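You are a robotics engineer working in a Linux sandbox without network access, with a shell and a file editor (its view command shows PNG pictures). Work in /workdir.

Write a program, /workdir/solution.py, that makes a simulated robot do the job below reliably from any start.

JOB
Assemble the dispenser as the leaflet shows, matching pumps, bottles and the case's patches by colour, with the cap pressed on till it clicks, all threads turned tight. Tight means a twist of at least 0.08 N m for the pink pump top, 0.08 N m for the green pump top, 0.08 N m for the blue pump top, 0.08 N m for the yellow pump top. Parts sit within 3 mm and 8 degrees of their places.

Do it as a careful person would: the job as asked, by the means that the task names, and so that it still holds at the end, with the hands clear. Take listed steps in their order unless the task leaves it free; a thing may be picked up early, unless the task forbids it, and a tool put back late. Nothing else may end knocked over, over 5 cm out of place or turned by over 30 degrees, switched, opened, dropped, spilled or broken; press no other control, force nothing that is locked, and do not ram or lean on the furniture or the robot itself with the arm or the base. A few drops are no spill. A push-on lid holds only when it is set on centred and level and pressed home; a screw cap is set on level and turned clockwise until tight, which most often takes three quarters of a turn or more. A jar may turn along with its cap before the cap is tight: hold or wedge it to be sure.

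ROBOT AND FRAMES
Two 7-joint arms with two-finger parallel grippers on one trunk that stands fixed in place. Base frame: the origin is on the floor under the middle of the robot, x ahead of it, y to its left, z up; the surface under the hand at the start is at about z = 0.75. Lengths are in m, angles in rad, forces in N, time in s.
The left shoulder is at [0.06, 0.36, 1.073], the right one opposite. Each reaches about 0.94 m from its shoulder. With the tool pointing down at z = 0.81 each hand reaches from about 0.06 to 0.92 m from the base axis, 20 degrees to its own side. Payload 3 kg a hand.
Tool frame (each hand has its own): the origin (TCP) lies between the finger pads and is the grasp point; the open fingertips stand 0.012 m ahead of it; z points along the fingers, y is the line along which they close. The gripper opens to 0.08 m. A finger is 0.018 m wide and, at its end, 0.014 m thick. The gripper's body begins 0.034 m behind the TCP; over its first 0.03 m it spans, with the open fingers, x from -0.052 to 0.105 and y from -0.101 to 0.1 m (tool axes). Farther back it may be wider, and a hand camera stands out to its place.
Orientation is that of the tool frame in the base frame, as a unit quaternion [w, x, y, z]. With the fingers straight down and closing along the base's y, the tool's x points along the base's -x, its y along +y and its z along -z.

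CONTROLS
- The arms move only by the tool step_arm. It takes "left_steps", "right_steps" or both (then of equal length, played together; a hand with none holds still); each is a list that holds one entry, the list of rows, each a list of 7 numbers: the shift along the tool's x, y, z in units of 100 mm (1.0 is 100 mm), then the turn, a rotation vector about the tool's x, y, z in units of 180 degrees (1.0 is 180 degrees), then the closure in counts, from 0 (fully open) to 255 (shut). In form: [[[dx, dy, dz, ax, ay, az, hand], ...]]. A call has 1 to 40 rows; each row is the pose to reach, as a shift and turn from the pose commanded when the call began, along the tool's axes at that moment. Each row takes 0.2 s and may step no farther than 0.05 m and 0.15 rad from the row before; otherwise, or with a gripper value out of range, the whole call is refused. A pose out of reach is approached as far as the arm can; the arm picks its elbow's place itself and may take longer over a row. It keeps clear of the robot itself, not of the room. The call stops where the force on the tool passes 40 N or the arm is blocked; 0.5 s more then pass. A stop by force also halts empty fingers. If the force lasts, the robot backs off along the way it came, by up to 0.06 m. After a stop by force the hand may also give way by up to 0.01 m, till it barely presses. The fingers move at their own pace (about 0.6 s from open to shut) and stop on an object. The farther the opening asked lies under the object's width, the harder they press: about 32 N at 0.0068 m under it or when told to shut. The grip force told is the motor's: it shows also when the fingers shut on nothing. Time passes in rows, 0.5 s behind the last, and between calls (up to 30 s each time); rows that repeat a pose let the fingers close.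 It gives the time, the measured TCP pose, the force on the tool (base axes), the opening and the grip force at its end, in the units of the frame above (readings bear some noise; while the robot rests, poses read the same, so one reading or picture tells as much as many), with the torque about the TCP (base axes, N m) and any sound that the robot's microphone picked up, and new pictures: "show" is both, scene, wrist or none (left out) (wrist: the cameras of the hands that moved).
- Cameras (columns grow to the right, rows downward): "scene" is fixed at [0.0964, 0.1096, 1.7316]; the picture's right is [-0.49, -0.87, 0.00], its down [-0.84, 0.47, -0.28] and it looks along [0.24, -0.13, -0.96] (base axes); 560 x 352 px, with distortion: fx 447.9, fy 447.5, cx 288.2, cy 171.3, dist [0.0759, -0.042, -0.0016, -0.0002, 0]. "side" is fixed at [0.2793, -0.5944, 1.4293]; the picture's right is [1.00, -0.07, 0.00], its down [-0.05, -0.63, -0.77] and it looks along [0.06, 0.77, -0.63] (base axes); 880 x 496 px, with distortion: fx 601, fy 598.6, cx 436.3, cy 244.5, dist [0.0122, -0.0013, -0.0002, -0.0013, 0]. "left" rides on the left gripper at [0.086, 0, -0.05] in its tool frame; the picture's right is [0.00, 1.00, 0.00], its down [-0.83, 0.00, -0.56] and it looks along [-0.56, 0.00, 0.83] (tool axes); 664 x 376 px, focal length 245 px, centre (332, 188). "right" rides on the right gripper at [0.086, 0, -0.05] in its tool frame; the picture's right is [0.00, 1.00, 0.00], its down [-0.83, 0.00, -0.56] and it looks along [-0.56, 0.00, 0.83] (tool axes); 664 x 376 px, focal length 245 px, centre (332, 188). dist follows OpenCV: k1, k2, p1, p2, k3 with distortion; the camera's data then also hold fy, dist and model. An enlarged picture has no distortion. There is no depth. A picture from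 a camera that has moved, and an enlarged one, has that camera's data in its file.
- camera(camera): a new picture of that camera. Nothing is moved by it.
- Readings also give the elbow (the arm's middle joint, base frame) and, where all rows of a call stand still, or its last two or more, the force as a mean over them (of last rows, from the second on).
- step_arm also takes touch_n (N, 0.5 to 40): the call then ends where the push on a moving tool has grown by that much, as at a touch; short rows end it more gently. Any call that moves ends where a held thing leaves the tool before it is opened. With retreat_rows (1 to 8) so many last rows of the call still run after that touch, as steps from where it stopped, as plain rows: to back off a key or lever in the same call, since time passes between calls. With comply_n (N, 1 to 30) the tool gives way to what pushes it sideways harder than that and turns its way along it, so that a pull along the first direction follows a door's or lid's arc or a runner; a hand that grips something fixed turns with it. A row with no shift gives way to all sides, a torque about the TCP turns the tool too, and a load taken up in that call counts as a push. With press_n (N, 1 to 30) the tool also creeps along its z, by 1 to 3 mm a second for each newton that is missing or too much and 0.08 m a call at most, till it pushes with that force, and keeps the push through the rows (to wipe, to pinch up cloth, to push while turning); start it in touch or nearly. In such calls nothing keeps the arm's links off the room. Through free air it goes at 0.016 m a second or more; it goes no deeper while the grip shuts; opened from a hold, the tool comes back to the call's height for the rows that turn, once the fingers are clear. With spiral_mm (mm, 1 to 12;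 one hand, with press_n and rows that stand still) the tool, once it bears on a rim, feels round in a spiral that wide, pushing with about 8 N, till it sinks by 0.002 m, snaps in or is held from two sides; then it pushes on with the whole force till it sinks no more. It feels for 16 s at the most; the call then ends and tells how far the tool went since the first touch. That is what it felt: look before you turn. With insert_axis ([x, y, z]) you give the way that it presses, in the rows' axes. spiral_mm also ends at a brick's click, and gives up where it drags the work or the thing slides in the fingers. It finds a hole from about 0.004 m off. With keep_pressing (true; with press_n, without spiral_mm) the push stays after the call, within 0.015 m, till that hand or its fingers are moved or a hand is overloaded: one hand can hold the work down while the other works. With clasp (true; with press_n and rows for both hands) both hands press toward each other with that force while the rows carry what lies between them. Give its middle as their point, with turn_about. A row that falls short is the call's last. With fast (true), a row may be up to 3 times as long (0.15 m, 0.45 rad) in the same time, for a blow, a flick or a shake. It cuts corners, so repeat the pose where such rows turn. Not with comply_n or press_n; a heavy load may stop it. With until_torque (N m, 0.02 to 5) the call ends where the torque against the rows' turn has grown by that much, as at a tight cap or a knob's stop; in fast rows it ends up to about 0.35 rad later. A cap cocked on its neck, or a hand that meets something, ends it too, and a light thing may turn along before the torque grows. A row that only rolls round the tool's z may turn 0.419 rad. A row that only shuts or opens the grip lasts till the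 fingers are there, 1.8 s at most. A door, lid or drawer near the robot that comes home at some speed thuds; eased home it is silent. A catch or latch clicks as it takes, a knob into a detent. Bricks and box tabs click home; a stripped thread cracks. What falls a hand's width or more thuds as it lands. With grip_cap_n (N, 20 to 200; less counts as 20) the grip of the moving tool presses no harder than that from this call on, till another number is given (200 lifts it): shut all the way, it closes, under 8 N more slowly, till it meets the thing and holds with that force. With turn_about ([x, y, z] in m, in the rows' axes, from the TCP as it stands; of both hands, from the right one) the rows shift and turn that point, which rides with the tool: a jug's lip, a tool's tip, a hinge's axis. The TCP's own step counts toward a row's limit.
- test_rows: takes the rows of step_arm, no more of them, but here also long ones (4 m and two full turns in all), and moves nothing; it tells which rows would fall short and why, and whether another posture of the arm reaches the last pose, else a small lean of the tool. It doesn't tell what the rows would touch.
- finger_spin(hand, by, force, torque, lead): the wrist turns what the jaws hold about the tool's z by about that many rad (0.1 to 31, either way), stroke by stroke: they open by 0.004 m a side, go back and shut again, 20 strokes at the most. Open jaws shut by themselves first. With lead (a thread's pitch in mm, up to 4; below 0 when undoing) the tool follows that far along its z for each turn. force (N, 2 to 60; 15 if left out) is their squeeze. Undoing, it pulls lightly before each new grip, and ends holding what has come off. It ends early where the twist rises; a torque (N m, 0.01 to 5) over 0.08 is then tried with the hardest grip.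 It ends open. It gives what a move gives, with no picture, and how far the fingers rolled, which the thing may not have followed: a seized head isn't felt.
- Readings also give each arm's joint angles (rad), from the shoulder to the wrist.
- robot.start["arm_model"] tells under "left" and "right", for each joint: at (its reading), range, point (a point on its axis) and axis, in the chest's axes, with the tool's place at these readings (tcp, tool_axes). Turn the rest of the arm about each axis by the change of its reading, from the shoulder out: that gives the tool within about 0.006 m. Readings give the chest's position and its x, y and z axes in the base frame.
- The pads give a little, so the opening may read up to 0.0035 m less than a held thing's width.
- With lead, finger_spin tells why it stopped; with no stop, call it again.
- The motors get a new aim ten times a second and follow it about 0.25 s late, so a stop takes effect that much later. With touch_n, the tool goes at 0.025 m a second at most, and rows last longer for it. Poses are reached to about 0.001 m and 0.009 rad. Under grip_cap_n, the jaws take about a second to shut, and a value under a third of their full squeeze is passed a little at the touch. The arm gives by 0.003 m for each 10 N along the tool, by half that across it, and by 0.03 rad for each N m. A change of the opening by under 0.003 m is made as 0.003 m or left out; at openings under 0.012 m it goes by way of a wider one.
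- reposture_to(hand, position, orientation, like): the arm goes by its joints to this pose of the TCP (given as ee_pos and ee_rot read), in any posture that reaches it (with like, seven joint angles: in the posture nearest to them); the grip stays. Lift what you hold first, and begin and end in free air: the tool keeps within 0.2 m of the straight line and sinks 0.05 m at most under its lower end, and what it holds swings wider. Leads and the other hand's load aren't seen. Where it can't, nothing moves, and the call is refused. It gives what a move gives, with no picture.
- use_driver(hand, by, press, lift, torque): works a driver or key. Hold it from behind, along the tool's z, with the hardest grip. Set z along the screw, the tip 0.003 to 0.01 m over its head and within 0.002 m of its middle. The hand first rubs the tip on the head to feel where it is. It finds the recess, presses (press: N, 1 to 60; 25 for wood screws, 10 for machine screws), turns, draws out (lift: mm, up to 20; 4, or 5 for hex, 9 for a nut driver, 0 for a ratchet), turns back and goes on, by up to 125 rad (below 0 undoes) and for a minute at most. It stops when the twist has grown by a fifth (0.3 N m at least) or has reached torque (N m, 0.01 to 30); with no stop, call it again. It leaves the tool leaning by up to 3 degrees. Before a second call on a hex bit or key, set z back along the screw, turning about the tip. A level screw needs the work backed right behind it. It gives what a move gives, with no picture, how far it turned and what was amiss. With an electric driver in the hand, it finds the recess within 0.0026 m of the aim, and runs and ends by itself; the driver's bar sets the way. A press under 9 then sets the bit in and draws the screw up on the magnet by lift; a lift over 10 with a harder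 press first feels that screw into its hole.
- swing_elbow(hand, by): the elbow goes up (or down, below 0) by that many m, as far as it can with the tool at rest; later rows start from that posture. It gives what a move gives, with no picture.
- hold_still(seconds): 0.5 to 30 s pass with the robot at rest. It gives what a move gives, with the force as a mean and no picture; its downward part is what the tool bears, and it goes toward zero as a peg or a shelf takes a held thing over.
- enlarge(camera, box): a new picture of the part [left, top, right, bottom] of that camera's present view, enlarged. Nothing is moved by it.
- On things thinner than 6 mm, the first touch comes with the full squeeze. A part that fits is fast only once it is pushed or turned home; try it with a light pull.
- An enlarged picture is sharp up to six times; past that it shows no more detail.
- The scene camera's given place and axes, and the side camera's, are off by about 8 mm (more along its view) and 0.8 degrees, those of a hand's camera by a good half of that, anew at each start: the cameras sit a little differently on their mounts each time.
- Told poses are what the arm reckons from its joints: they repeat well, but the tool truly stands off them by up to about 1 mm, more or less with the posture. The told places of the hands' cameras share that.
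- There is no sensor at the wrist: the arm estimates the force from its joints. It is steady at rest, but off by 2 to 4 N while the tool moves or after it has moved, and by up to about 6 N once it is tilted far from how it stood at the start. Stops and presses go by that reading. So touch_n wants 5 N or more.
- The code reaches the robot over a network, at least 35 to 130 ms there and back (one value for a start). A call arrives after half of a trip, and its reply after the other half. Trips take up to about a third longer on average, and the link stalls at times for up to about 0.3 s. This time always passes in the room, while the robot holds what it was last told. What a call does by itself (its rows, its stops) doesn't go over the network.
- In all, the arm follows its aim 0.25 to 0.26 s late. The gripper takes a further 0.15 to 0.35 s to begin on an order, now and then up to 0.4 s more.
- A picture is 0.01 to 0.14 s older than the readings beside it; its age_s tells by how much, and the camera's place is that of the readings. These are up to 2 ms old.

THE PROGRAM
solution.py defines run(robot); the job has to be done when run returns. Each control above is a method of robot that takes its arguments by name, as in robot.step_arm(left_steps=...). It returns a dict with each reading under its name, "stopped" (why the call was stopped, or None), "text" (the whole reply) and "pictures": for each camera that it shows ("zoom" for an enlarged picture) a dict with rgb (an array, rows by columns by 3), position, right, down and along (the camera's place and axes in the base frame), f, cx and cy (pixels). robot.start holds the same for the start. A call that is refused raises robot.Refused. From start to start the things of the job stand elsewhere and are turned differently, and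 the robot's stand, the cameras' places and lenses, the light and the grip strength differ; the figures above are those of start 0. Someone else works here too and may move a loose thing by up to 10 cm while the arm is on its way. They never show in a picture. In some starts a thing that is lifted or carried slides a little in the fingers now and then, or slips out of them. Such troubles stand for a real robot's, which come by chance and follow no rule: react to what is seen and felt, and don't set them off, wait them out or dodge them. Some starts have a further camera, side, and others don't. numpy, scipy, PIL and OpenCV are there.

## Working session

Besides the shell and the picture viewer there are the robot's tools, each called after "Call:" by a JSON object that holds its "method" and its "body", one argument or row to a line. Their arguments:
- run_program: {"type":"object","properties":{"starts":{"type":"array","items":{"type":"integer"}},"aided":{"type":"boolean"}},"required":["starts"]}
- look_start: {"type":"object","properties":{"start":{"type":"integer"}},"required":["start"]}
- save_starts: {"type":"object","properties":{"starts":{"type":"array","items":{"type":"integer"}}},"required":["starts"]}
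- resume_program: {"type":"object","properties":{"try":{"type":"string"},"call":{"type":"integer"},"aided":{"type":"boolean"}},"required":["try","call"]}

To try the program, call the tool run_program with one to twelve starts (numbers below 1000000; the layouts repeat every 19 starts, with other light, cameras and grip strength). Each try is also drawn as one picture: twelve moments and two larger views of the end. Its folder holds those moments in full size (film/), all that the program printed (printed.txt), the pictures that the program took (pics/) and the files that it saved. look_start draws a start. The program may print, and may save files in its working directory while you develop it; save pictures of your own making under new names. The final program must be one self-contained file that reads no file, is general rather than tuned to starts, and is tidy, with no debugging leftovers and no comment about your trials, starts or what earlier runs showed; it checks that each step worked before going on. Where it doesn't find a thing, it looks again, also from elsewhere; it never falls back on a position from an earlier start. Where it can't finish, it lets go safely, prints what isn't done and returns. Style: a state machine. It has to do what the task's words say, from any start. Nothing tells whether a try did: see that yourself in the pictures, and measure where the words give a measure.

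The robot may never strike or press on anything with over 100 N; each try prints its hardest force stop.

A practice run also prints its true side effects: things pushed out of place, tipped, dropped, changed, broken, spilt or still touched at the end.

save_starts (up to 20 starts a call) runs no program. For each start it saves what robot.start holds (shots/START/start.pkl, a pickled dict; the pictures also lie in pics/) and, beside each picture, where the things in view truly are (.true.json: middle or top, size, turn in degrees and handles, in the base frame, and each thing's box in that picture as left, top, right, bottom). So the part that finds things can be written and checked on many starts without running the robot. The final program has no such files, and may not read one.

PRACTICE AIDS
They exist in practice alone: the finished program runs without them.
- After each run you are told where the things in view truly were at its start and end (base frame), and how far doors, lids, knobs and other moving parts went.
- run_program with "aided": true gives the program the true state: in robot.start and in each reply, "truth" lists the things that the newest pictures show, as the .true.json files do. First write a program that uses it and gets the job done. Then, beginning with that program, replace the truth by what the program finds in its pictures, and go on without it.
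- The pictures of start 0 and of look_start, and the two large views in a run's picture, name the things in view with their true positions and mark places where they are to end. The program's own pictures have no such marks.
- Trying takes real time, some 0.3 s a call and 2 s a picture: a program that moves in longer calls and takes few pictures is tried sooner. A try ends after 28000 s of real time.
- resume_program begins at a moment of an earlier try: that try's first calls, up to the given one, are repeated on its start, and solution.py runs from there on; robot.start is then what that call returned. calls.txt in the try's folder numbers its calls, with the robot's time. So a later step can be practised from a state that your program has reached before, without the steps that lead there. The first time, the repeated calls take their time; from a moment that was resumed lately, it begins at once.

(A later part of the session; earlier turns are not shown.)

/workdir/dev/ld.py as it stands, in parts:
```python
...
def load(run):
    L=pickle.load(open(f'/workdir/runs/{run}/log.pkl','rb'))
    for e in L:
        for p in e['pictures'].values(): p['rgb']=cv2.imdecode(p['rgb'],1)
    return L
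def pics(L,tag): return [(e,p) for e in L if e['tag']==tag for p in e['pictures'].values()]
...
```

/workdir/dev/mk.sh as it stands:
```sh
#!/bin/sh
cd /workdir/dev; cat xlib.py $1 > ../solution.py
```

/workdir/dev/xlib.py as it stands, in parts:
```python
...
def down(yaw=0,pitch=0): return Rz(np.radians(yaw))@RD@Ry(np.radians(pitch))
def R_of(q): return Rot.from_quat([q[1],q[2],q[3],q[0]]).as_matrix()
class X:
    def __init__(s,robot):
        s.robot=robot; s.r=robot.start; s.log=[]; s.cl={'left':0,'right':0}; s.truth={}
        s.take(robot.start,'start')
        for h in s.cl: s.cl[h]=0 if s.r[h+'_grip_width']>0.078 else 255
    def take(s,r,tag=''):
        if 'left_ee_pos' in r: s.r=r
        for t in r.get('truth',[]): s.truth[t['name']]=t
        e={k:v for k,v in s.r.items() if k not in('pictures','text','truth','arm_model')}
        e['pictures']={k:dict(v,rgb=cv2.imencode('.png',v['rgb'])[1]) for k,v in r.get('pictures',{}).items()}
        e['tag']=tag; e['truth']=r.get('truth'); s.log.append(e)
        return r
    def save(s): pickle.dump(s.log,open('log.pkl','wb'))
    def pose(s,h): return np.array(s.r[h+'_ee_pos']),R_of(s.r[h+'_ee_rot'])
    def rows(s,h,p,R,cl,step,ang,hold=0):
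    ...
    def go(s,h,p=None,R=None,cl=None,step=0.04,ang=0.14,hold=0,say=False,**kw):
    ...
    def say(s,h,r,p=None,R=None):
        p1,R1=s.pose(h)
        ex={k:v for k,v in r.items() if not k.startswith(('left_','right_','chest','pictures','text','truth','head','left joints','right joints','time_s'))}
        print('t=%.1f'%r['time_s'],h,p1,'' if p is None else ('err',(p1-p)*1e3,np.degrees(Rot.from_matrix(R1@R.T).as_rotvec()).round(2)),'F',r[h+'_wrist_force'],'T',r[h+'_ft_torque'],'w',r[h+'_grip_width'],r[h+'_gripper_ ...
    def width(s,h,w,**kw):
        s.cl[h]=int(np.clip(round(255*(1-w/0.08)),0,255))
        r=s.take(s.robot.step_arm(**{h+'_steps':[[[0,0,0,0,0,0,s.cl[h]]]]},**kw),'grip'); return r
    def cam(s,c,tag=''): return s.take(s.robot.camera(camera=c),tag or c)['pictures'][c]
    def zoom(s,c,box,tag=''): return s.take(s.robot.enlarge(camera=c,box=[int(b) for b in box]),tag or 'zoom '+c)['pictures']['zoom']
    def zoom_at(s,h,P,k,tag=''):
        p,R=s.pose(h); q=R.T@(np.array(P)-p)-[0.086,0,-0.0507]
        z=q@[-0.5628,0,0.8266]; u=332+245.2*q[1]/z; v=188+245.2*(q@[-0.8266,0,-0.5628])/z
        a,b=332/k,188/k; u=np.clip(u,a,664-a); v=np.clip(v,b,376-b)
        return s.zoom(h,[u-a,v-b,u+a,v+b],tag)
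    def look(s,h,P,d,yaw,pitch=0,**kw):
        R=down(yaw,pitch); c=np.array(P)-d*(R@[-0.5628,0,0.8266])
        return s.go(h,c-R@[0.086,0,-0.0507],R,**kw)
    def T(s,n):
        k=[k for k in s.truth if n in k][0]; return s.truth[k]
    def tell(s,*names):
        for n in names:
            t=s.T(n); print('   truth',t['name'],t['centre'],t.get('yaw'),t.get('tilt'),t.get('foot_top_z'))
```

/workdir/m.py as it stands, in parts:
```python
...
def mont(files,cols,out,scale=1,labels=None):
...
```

View /workdir/v1.png

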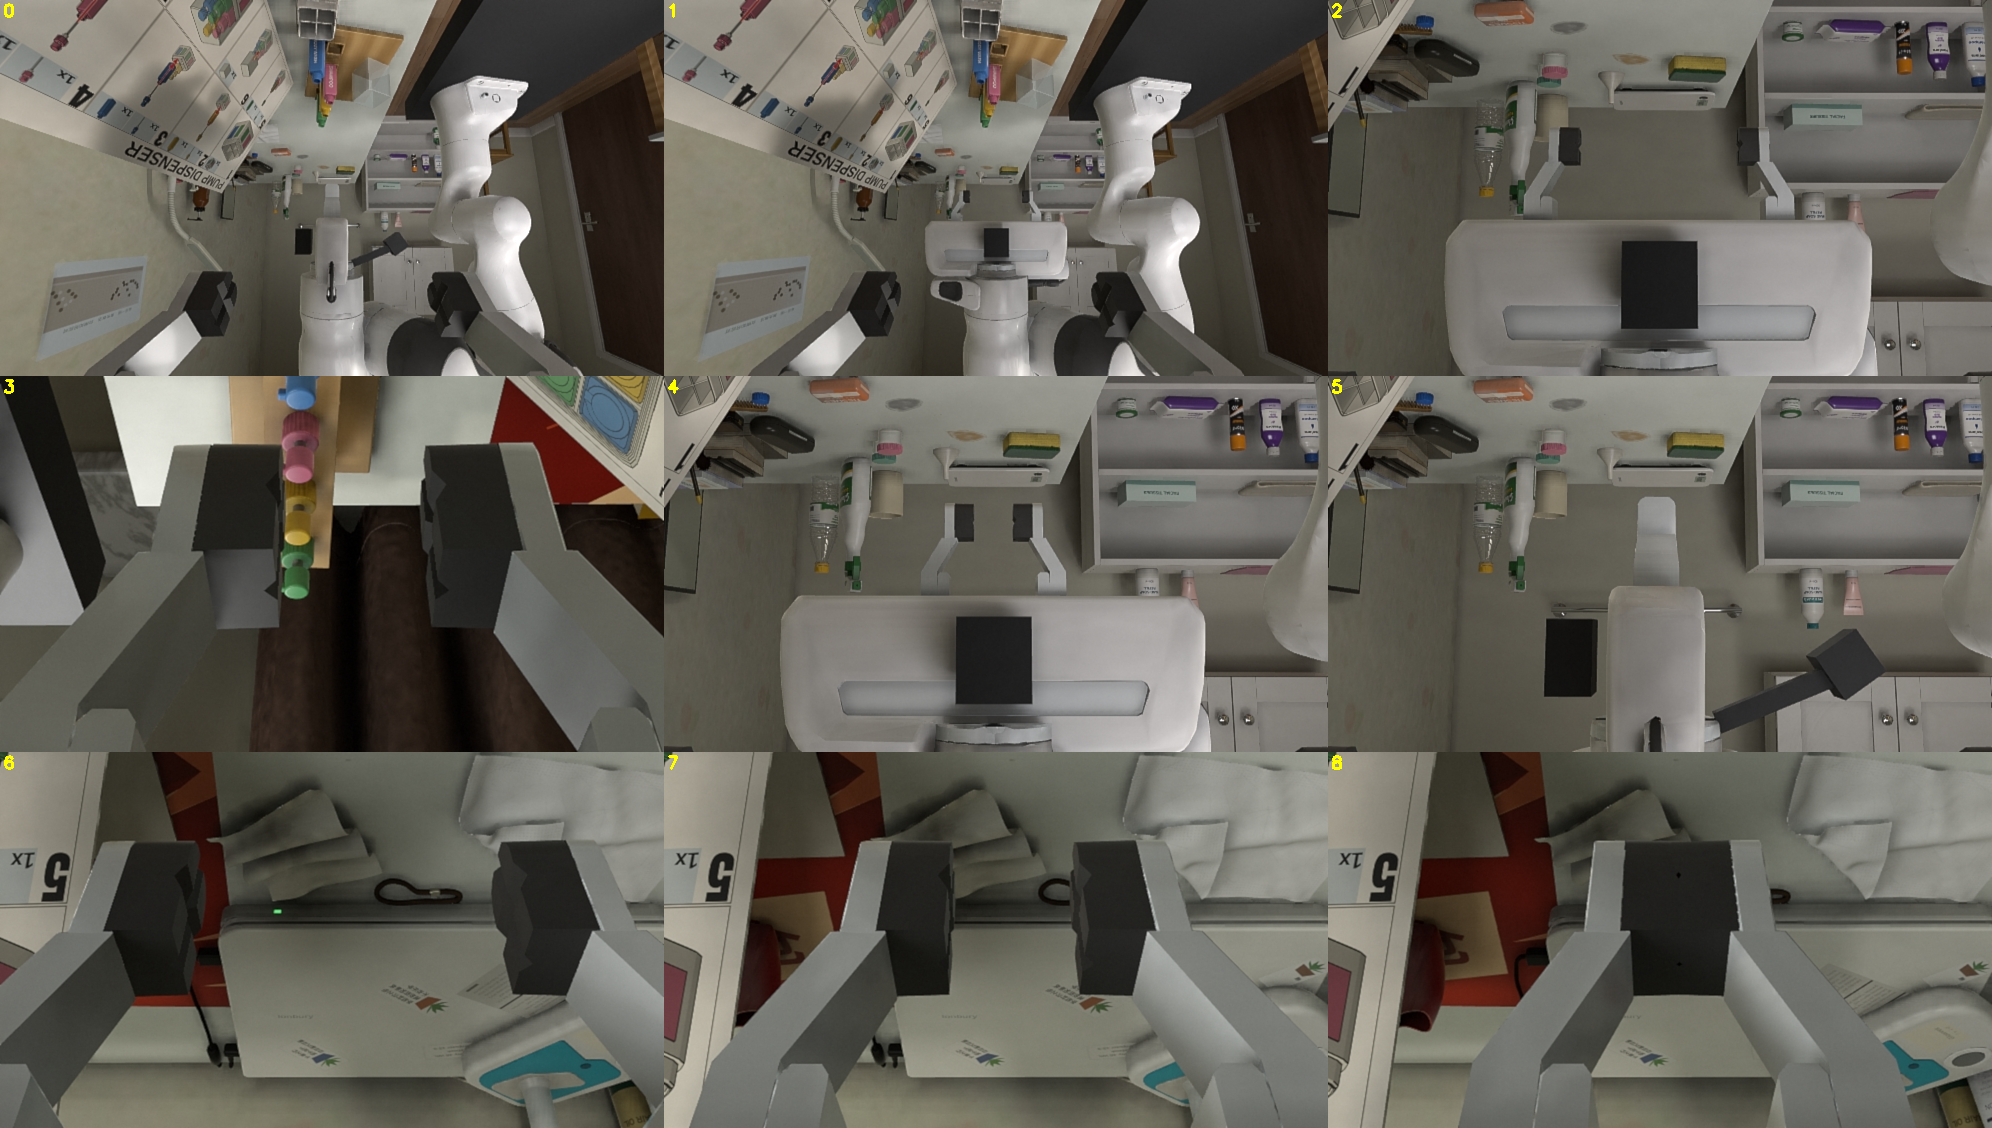

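```bash
cd /workdir; cat > t4.py <<'E'
from dev.ld import *
from scipy.optimize import least_squares
import itertools,time
L=load(sys.argv[1])
C0=np.array([[0,1,0],[-0.8266,0,-0.5628],[-0.5628,0,0.8266]]).T; c0=np.array([0.0862,0,-0.0507])
sift=cv2.SIFT_create(3000,contrastThreshold=0.02)
for h,views in (('left',pics(L,'cal')[:8]),('right',pics(L,'cal')[8:])):
    F=[]
    for e,p in views:
        k,d=sift.detectAndCompute(cv2.cvtColor(p['rgb'],cv2.COLOR_RGB2GRAY),None); F.append((np.array([a.pt for a in k]),d))
    for mode in ('cam','tcp'):
        poses=[]
        for e,p in views:
            if mode=='cam': poses.append((p['position'],Rot.from_matrix(np.c_[p['right'],p['down'],p['along']]).as_matrix()))
            else:
                R=R_of(e[h+'_ee_rot']); poses.append((e[h+'_ee_pos']+R@c0,R@C0))
        M=[]
        for i,j in itertools.combinations(range(len(views)),2):
            m=cv2.BFMatcher().knnMatch(F[i][1],F[j][1],k=2)
            for a,b in m:
                if a.distance<0.75*b.distance: M.append((i,j,*F[i][0][a.queryIdx],*F[j][0][a.trainIdx]))
        M=np.array(M); I=M[:,0].astype(int); J=M[:,1].astype(int)
        def res(x):
            dR=Rot.from_rotvec(x[3:6]).as_matrix()
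            P=np.array([p+R@x[:3] for p,R in poses]); Rs=np.array([R@dR for p,R in poses])
            f=245.2*(1+x[6]); cx=331.5+x[7]; cy=187.5+x[8]
            ray=lambda uv,K:np.einsum('nij,nj->ni',Rs[K],np.c_[(uv[:,0]-cx)/f,(uv[:,1]-cy)/f,np.ones(len(uv))])
            a=ray(M[:,2:4],I); b=ray(M[:,4:6],J); t=P[J]-P[I]
            ta=np.cross(t,a); tb=np.cross(t,b)
            ea=np.einsum('nij,ni->nj',Rs[J],ta); eb=np.einsum('nij,ni->nj',Rs[I],tb)
            return f*(ta*b).sum(1)/np.sqrt((ea[:,:2]**2).sum(1)+(eb[:,:2]**2).sum(1))
        for free in (6,7,9):
            x=np.zeros(free); pad=lambda x:np.r_[x,np.zeros(9-free)]
            for sc in (3,1,0.3):
                x=least_squares(lambda x:res(pad(x)),x,loss='cauchy',f_scale=sc).x
            r=res(pad(x)); ok=abs(r)<1.5
            print(h,mode,len(M),ok.sum(),'med %.3f'%np.median(abs(r[ok])),'t(tool)',C0@x[:3]*1e3,'rot',np.degrees(x[3:6]),x[6:])
E
time python3 t4.py 004_start0
```

```text
left cam 2776 1528 med 0.204 t(tool) [ 2.2707 -2.5467 -3.9152] rot [ 0.0704 -0.1153  0.2209] []
left cam 2776 1529 med 0.201 t(tool) [ 2.5985 -2.475  -4.1715] rot [ 0.0493 -0.1262  0.2261] [0.0015]
left cam 2776 1527 med 0.204 t(tool) [ 2.4939 -2.4665 -4.3641] rot [-0.0142 -0.104   0.2196] [0.002  0.1163 0.4521]
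left tcp 2776 1517 med 0.253 t(tool) [ 1.936  -1.7035 -4.801 ] rot [ 0.1542 -0.2541  0.1343] []
left tcp 2776 1517 med 0.251 t(tool) [ 1.9174 -1.7083 -4.7865] rot [ 0.1554 -0.2533  0.1341] [-0.0001]
left tcp 2776 1515 med 0.256 t(tool) [ 1.8651 -1.7469 -4.8403] rot [ 0.1272 -0.2474  0.1349] [ 0.0001 -0.0011  0.2018]
right cam 2310 1209 med 0.215 t(tool) [ 1.4354 -1.5882  1.1321] rot [-0.091   0.4061 -0.2963] []
right cam 2310 1208 med 0.215 t(tool) [ 1.4869 -1.6052  1.089 ] rot [-0.0945  0.4088 -0.2967] [0.0002]
right cam 2310 1206 med 0.213 t(tool) [ 1.4886 -1.5816  0.9466] rot [-0.1268  0.4023 -0.2952] [ 0.0007 -0.0111  0.2192]
right tcp 2310 1214 med 0.243 t(tool) [ 1.1108 -1.3144  2.7925] rot [-0.0739  0.3306 -0.2368] []
right tcp 2310 1214 med 0.237 t(tool) [ 1.8502 -1.5035  2.133 ] rot [-0.1189  0.3597 -0.2374] [0.0033]
right tcp 2310 1213 med 0.222 t(tool) [ 1.5365 -0.7847  2.1695] rot [-0.2154  0.4752 -0.2574] [0.0028 1.1558 0.7552]
real	0m5.428s
user	0m9.156s
sys	0m0.288s
```

```bash
cd /workdir/dev; python3 - <<'E'
s=open('xlib.py').read()
s=s.replace("s.robot=robot;","s.off={h:(np.zeros(3),np.eye(3)) for h in ('left','right')}; s.robot=robot;")
s=s.replace("        for t in r.get('truth',[])","""        for c,p in r.get('pictures',{}).items():
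            c=getattr(s,'zc',None) if c=='zoom' else c
            if c in s.off:
                R=Rot.from_matrix(np.c_[p['right'],p['down'],p['along']]).as_matrix()@C0.T
                s.off[c]=(p['position']-R@c0-s.r[c+'_ee_pos'],R@R_of(s.r[c+'_ee_rot']).T)
        for t in r.get('truth',[])""")
s=s.replace("return np.array(s.r[h+'_ee_pos']),R_of(s.r[h+'_ee_rot'])","return np.array(s.r[h+'_ee_pos'])+s.off[h][0],s.off[h][1]@R_of(s.r[h+'_ee_rot'])")
s=s.replace("def zoom(s,c,box,tag=''): return","def zoom(s,c,box,tag=''):\n        s.zc=c\n        return")
s=s.replace("class X:","C0=Rot.from_matrix(np.array([[0,1,0],[-0.8267,0,-0.5626],[-0.5626,0,0.8267]]).T).as_matrix(); c0=np.array([0.0862,0,-0.0507])\nclass X:")
s=s.replace("print('t=%.1f'%r['time_s'],h,p1,'' if p is None else ('err',(p1-p)*1e3,np.degrees(Rot.from_matrix(R1@R.T).as_rotvec()).round(2))","print('t=%.1f'%r['time_s'],h,p1,'' if p is None else 'err %s %s'%(((p1-p)*1e3).round(1),np.degrees(Rot.from_matrix(R1@R.T).as_rotvec()).round(2))")
open('xlib.py','w').write(s)
E
cat > e2.py <<'E'
def run(robot):
    x=X(robot)
    x.go('right',[0.35,-0.45,1.05],down(0))
    h='left'
    x.go(h,[0.35,0.3,1.05],down(0))
    case=np.array(x.T('case')['centre']); yb=np.array(x.T('yellow travel')['centre']); yp=np.array(x.T('yellow pump')['centre']); cap=np.array(x.T('dispenser cap')['centre'])
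    bb=np.array(x.T('blue travel')['centre'])
    # top-down and oblique views
    for yaw,pitch,d in ((0,30,0.22),(-90,10,0.22),(0,-20,0.25),(60,0,0.24)):
        x.look(h,case+[0,0,0.02],d,yaw,pitch); x.cam(h,'cal'); x.zoom_at(h,case+[0,0,0.01],3,'case')
    for yaw,pitch,d in ((0,30,0.22),(-90,10,0.24),(0,-15,0.25)):
        x.look(h,bb+[-0.02,0,0.02],d,yaw,pitch); x.cam(h,'cal'); x.zoom_at(h,bb+[0,0,0.04],6,'neck'); x.zoom_at(h,bb,2.5,'bottle'); x.zoom_at(h,[0.396,0.141,0.77],6,'socket')
    for yaw,pitch,d in ((0,30,0.22),(-90,0,0.22),(0,-15,0.24)):
        x.look(h,cap+[0,0,0.02],d,yaw,pitch); x.cam(h,'cal'); x.zoom_at(h,cap,2.3,'cap')
    x.go(h,[0.35,0.0,1.02],down(0))
    x.go(h,[yp[0],yp[1],0.90],down(-3),cl=130); x.cam(h,'pre')
    x.go(h,[yp[0],yp[1],0.8525],down(-3),step=0.02,say=True); x.go(h,[yp[0],yp[1],0.8525],down(-3),say=True); x.zoom_at(h,[yp[0],yp[1],0.85],3,'held')
    x.say(h,x.width(h,0.0)); x.zoom_at(h,[yp[0],yp[1],0.85],3,'held')
    x.go(h,[yp[0],yp[1],0.96],down(-3),step=0.02,say=True); x.cam(h,'held'); x.zoom_at(h,[yp[0],yp[1],0.92],2.5,'held')
    x.tell('yellow pump','rack')
    x.go(h,[0.38,0.0,1.08],down(-90),say=True); x.cam(h)
    x.go('right',[0.38,-0.25,1.1],down(90,0)); x.go('right',[0.38,-0.16,1.14],down(90,-45),say=True); x.cam('right','side')
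    x.go(h,[0.38,0.0,1.08],down(0),say=True); x.cam(h)
    x.zoom_at('right',[0.38,0,1.04],3,'side'); x.zoom_at('right',[0.38,0,1.07],6,'side'); x.zoom_at('right',[0.38,0,1.02],6,'side')
    x.go(h,[0.38,0.0,1.08],down(-90),say=True); x.cam(h);x.zoom_at('right',[0.38,0,1.075],6,'side')
    x.tell('yellow pump')
    x.go('right',[0.35,-0.45,1.1],down(90,0))
    x.go(h,[yb[0],yb[1],0.95],down(0),say=True); x.cam(h,'ins')
    x.go(h,[yb[0],yb[1],0.94],down(0),say=True); x.zoom_at(h,[yb[0],yb[1],0.86],4,'ins')
    x.tell('yellow pump','yellow travel')
    x.save()
E
./mk.sh e2.py
```

```text
(no output)
```

Call:
{"method": "run_program", "body": {
  "starts": [0],
  "aided": true
}}

```text
start 0: the program ran to its end; ended at 65 s after 67 calls; force stops 0; side effects: dp yellow pump is still touched; picture: runs/005_start0/film.png
truly, at the start (base frame, m): dispenser case middle [0.423, 0.054, 0.78], turned -96.0 degrees; pink travel bottle middle [0.406, 0.194, 0.806], turned -101.0 degrees; green travel bottle middle [0.426, 0.3, 0.806], turned -101.0 degrees; blue travel bottle middle [0.427, 0.125, 0.806], turned 100.0 degrees; yellow travel bottle middle [0.416, 0.247, 0.806], turned -101.0 degrees; pink pump top middle [0.379, -0.102, 0.819], turned -93.0 degrees; green pump top middle [0.374, -0.21, 0.819], turned -93.0 degrees; blue pump top middle [0.381, -0.048, 0.819], turned -93.0 degrees; yellow pump top middle [0.376, -0.156, 0.819], turned -93.0 degrees; dispenser cap middle [0.32, 0.217, 0.796], turned -120.0 degrees; hand soap pump middle [0.776, -0.136, 0.937], slid to -0.0 (shut 0.0, open 0.013); dispenser leaflet middle [0.596, 0.068, 0.883], turned -88.0 degrees; hand soap bottle collar middle [0.784, -0.143, 0.836], turned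 -132.0 degrees; pump rack middle [0.378, -0.129, 0.794], turned -93.0 degrees; crumpled tissue middle [0.672, 0.369, 0.757], its own corners [[0.605, 0.382, 0.76], [0.658, 0.305, 0.758], [0.738, 0.349, 0.756], [0.703, 0.436, 0.755]], 74% lying open; pointed cap middle [0.777, -0.015, 0.841], turned -90.0 degrees
truly, at the end (base frame, m): dispenser case middle [0.423, 0.054, 0.78], turned -96.0 degrees; pink travel bottle middle [0.406, 0.194, 0.806], turned -101.0 degrees; green travel bottle middle [0.426, 0.3, 0.806], turned -101.0 degrees; blue travel bottle middle [0.427, 0.125, 0.806], turned 100.0 degrees; yellow travel bottle middle [0.416, 0.247, 0.806], turned -101.0 degrees; pink pump top middle [0.379, -0.102, 0.819], turned -93.0 degrees; green pump top middle [0.374, -0.21, 0.819], turned -93.0 degrees; blue pump top middle [0.381, -0.048, 0.819], turned -93.0 degrees; yellow pump top middle [0.417, 0.246, 0.908], turned -68.0 degrees; dispenser cap middle [0.32, 0.217, 0.796], turned -120.0 degrees; bottle board middle [0.371, 0.228, 0.763], turned -101.0 degrees; dispenser leaflet middle [0.596, 0.068, 0.883], turned -88.0 degrees; crumpled tissue middle [0.672, 0.369, 0.757], its own corners [[0.605, 0.382, 0.76], [0.658, 0.305, 0.758], [0.738, 0.349, 0.756], [0.703, 0.436, 0.755]], 74% lying open; right desk drawer middle [0.44, 0.047, 0.649], slid to 0.0 (shut 0.0, open 0.35); pump rack middle [0.378, -0.129, 0.794], turned -93.0 degrees; leather pouch middle [0.803, 0.148, 0.789]
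truly, parts that move: hand soap pump slides from 0 (shut) to 13 (open) mm: -0 at the start, -0 to -0 on the way, -0 at the end; right desk drawer slides from 0 (shut) to 350 (open) mm: 0 at the start, 0 to 0 on the way, 0 at the end
t=39.0 left [ 0.3766 -0.1564  0.8527] err [ 0.6 -0.4  0.2] [ 0.09 -0.14  0.12] F [-0.1, 0.1, 0.3] T [0.06, -0.06, 0.04] w 0.0396 0.1 {'stopped': None}
t=39.8 left [ 0.376  -0.1558  0.8519] err [ 0.   0.2 -0.6] [-0.36 -0.01 -0.45] F [0.0, 0.5, 0.4] T [0.14, -0.05, 0.07] w 0.0396 0.1 {'stopped': None}
t=41.2 left [ 0.3761 -0.1554  0.8524]  F [0.1, 0.3, 0.3] T [0.15, -0.03, 0.06] w 0.0188 32.0 {'stopped': None}
t=43.1 left [ 0.3762 -0.156   0.9602] err [ 0.2 -0.   0.2] [0.06 0.29 0.09] F [1.4, -0.6, -1.6] T [0.25, 0.24, -0.09] w 0.0188 32.0 {'stopped': None}
   truth yellow pump top [0.377, -0.156, 0.928] -92.0 1 [0.876, 0.979]
   truth pump rack [0.378, -0.129, 0.794] -93.0 0 [0.75, 0.838]
t=46.4 left [0.3796 0.     1.0805] err [-0.4  0.   0.5] [ 0.18 -0.18  0.02] F [0.5, 0.2, -2.0] T [0.02, -0.07, 0.0] w 0.0188 31.9 {'stopped': None}
t=51.4 right [ 0.3802 -0.1608  1.1405] err [ 0.2 -0.8  0.5] [-0.08  0.25  0.02] F [-0.7, -1.7, -1.1] T [0.12, -0.09, 0.12] w 0.0799 0.2 {'stopped': None}
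t=54.5 left [ 0.3798 -0.0002  1.08  ] err [-0.2 -0.2  0. ] [-0.19 -0.23 -0.46] F [0.7, -0.6, -0.5] T [0.12, 0.16, 0.06] w 0.0188 32.3 {'stopped': None}
t=58.1 left [0.3802 0.     1.0795] err [ 0.2  0.  -0.5] [0.02 0.33 0.75] F [0.1, -0.4, -1.0] T [0.06, 0.14, -0.1] w 0.0188 32.2 {'stopped': None}
   truth yellow pump top [0.38, -0.001, 1.047] -158.0 0 [0.995, 1.098]
t=63.9 left [0.4155 0.2476 0.9507] err [-0.5  0.6  0.7] [ 0.23 -0.3   0.  ] F [0.7, -1.9, 0.0] T [0.31, 0.15, 0.06] w 0.0188 31.7 {'stopped': None}
t=64.8 left [0.4166 0.2473 0.9402] err [0.6 0.3 0.2] [-0.01  0.13 -0.1 ] F [1.3, 0.4, 0.9] T [-0.01, 0.06, 0.06] w 0.0188 31.9 {'stopped': None}
   truth yellow pump top [0.417, 0.246, 0.908] -68.0 0 [0.856, 0.959]
   truth yellow travel bottle [0.416, 0.247, 0.806] -101.0 0 [0.762, 0.851]
```

```bash
cd /workdir; cat > t3.py <<'E'
from dev.ld import *
L=load('005_start0')
mont([bgr(p) for t in ('held','side','ins') for e,p in pics(L,t)][:12],3,'v1.png')
mont([bgr(p) for t in ('case','cap') for e,p in pics(L,t)]+[bgr(p) for e,p in pics(L,'bottle')][1:],3,'v2.png')
mont([bgr(p) for t in ('neck','socket') for e,p in pics(L,t)],3,'v3.png')
E
python3 t3.py
```

```text
(no output)
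```

View /workdir/v1.png

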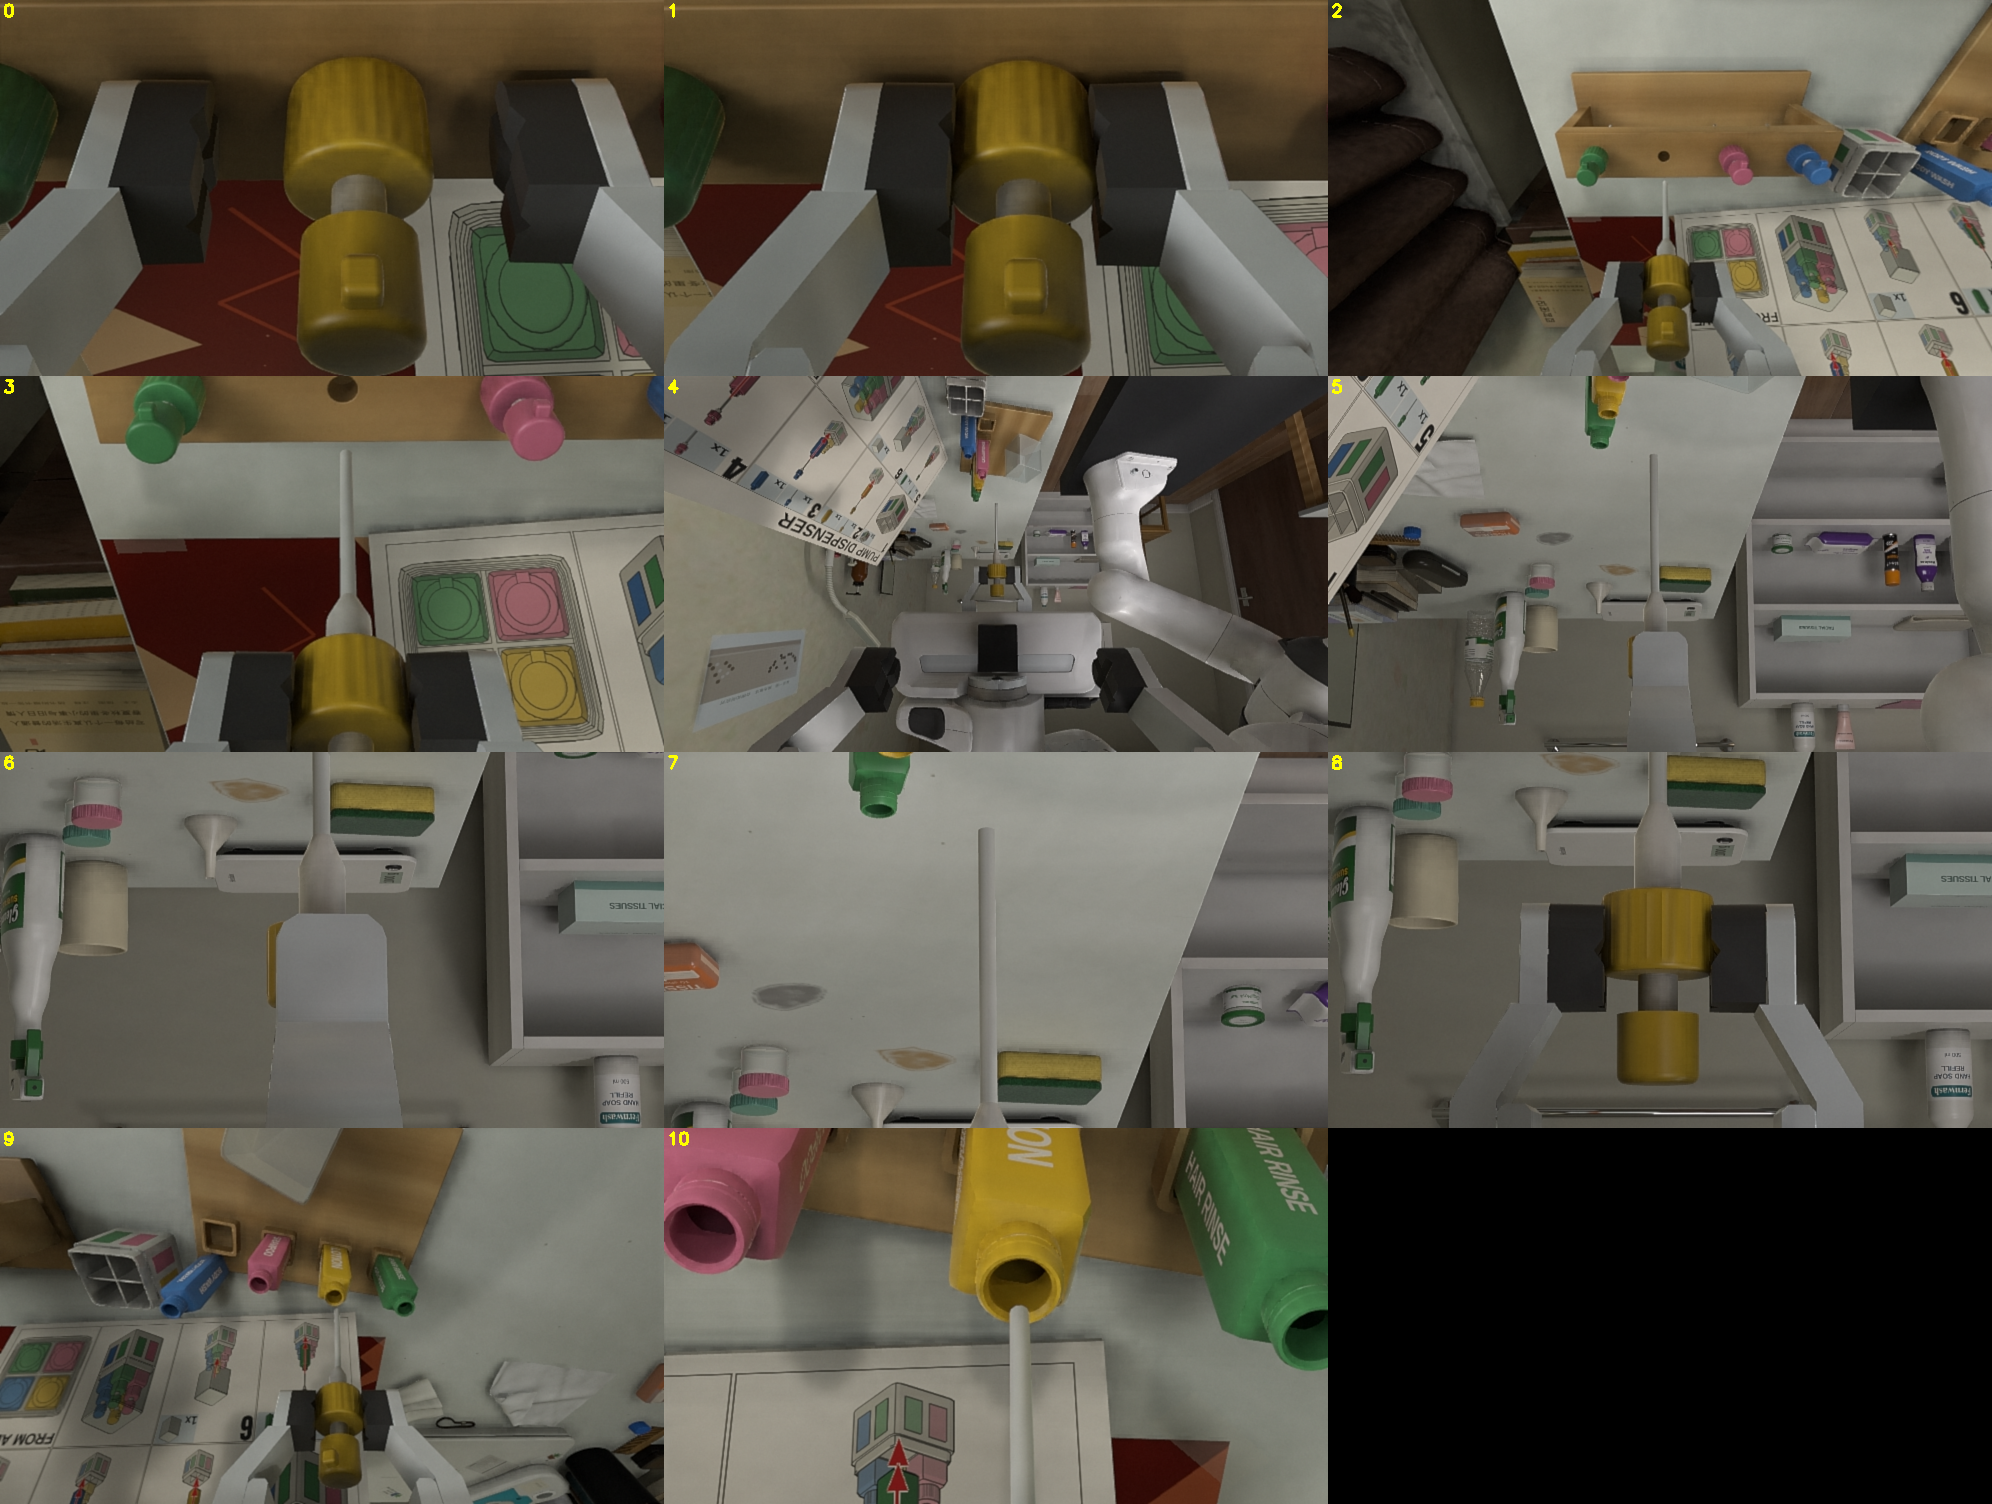

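View /workdir/v2.png

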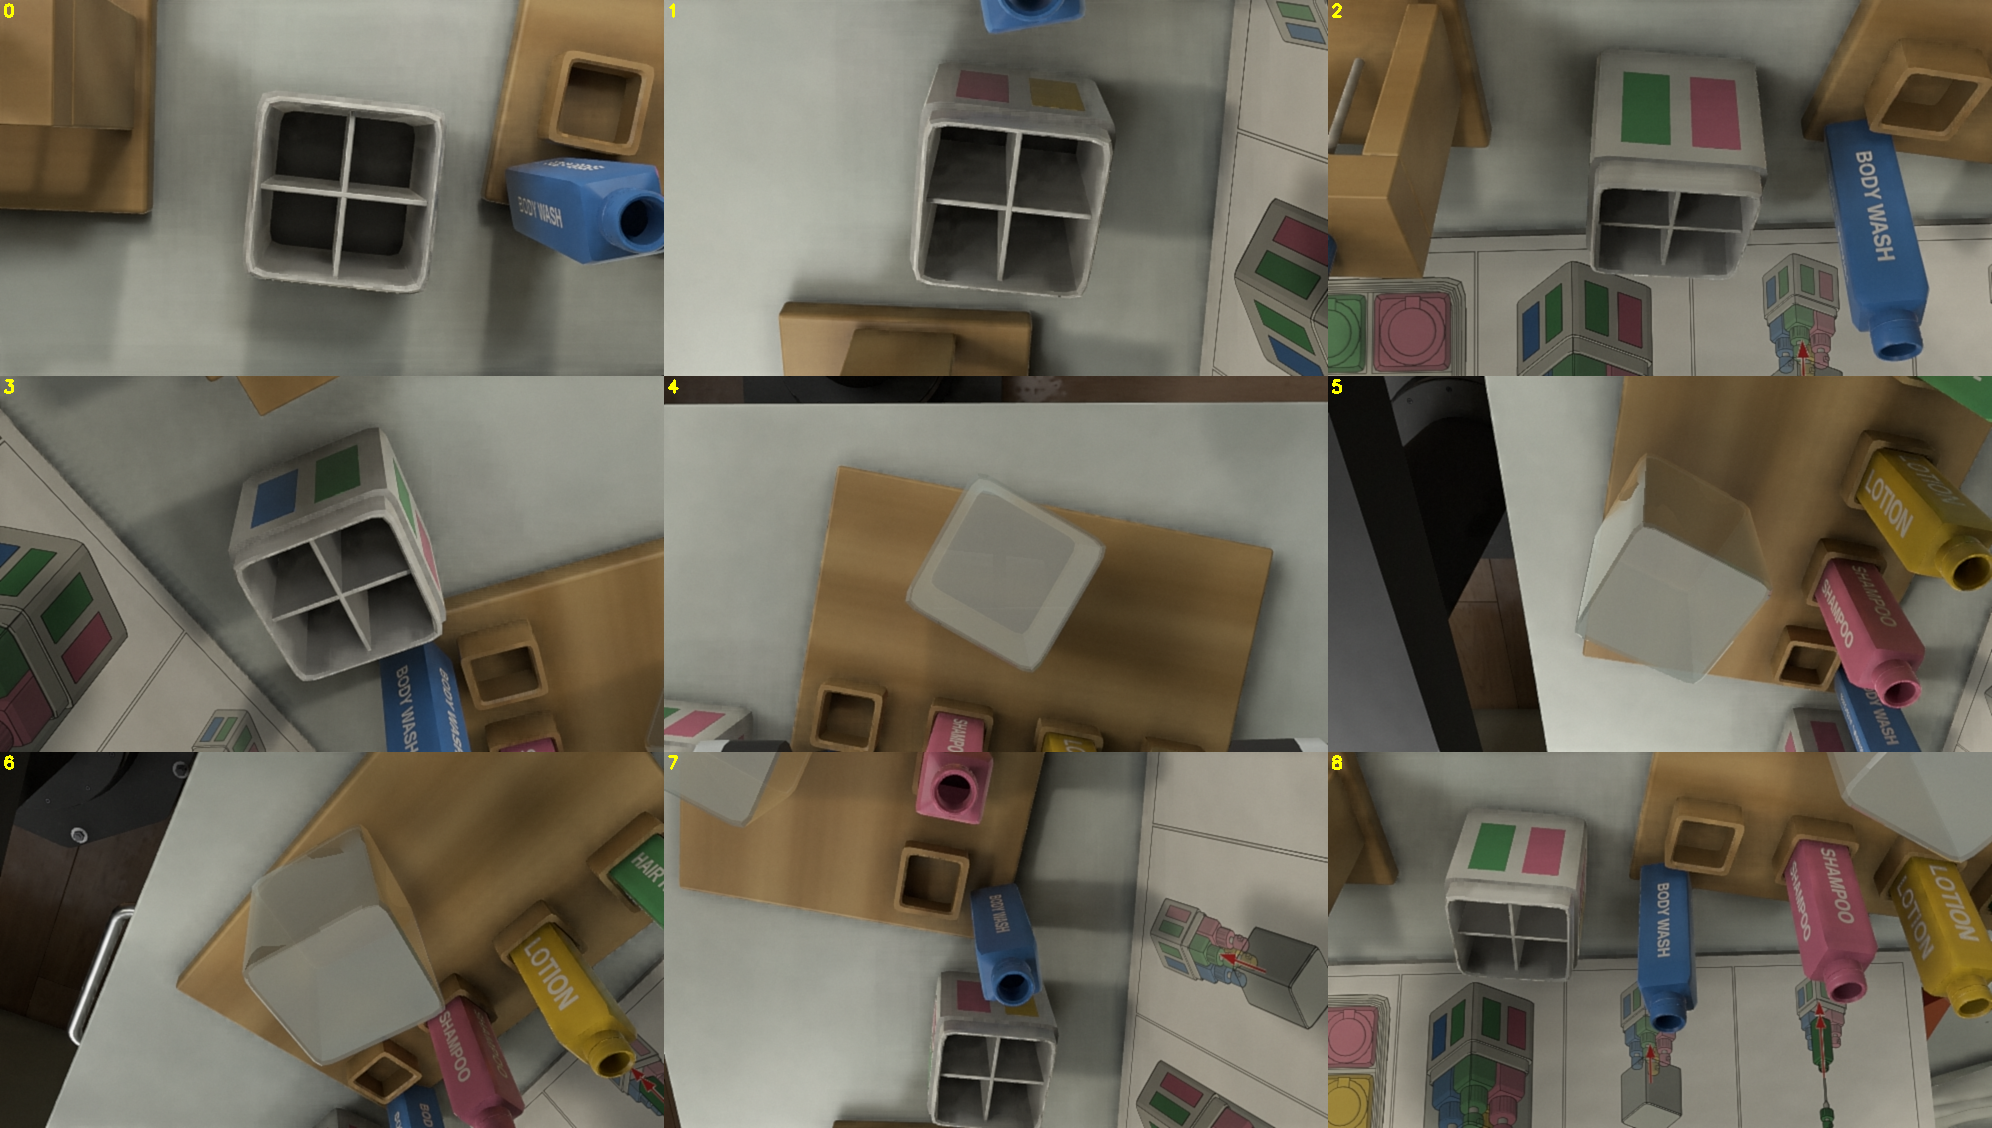

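View /workdir/v3.png

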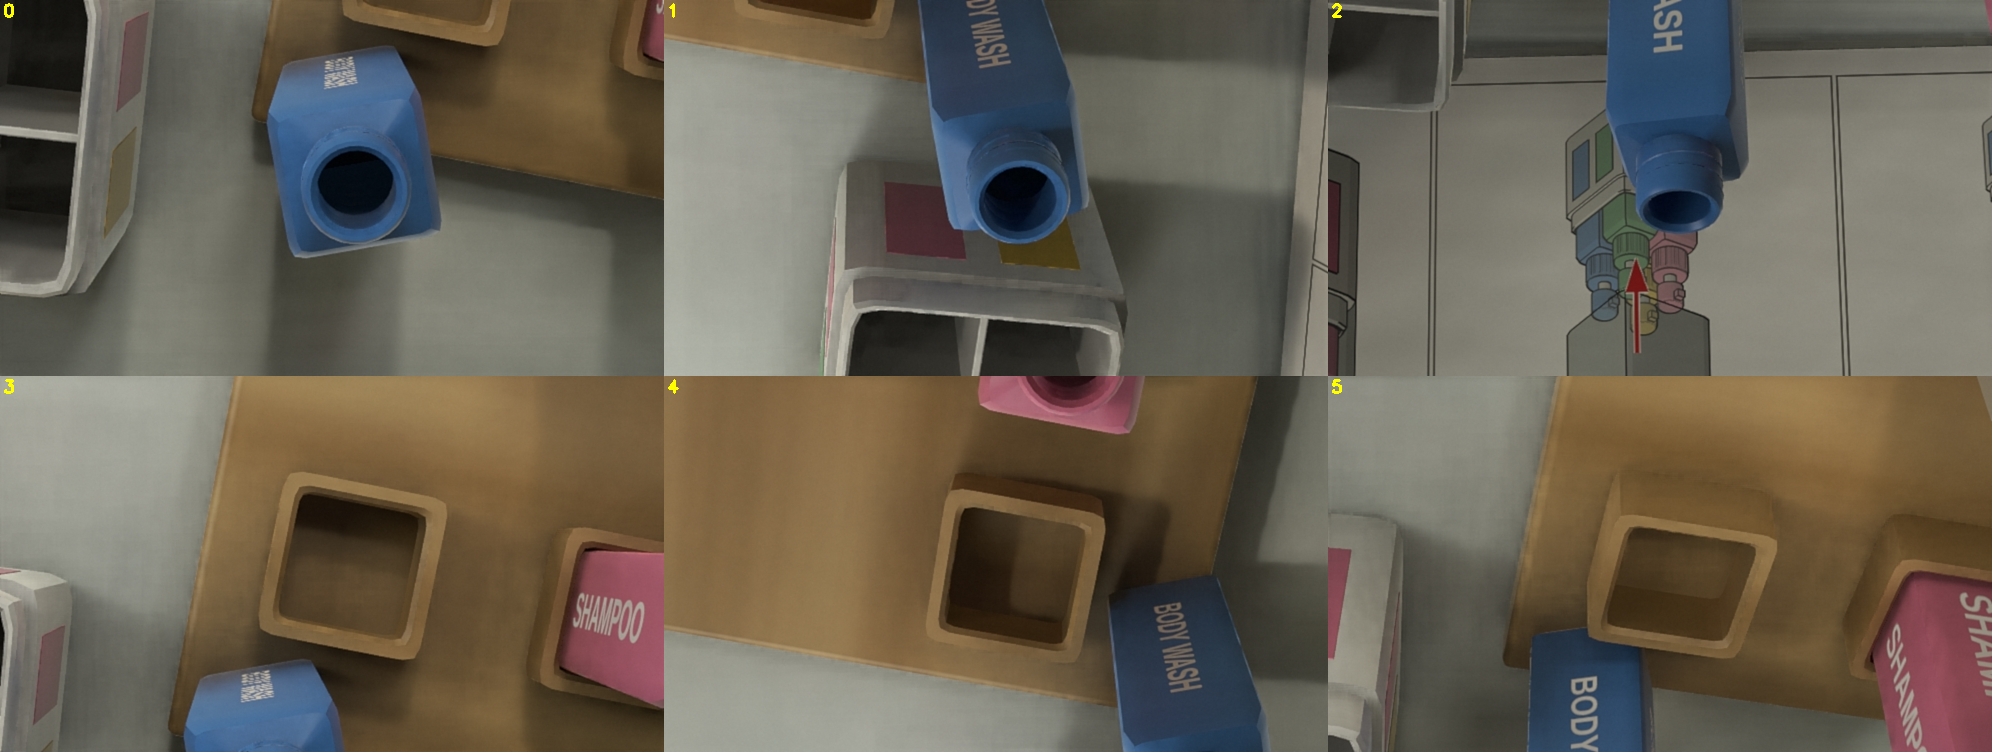

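```bash
cd /workdir/dev; cat > e3.py <<'E'
def run(robot):
    x=X(robot); h='left'; x.cam(h)
    yb=np.array(x.T('yellow travel')['centre']); P=lambda z:[yb[0],yb[1],z]
    def st(tag):
        x.zoom_at(h,P(0.855),3,'s'); print(tag); x.tell('yellow pump','yellow travel','board')
    x.go(h,P(0.885),down(0),step=0.02,touch_n=6,say=True); st('in')
    x.go(h,P(0.85),down(0),step=0.003,touch_n=6,say=True); st('touch')
    x.say(h,x.width(h,0.032)); st('released')
    z=x.T('yellow pump')['foot_top_z'][1]-0.033+0.016
    x.go(h,P(z),down(0),say=True)
    for i in range(8):
        r=x.take(robot.finger_spin(hand=h,by=1.5,force=15,torque=0.12,lead=2.5)); x.say(h,r); st('spin %d'%i)
        if i==0: print(r['text'])
    x.save()
E
./mk.sh e3.py; tail -2 ../runs/005_start0/calls.txt
```

```text
66 64.8 s step_arm
67 65.0 s enlarge
```

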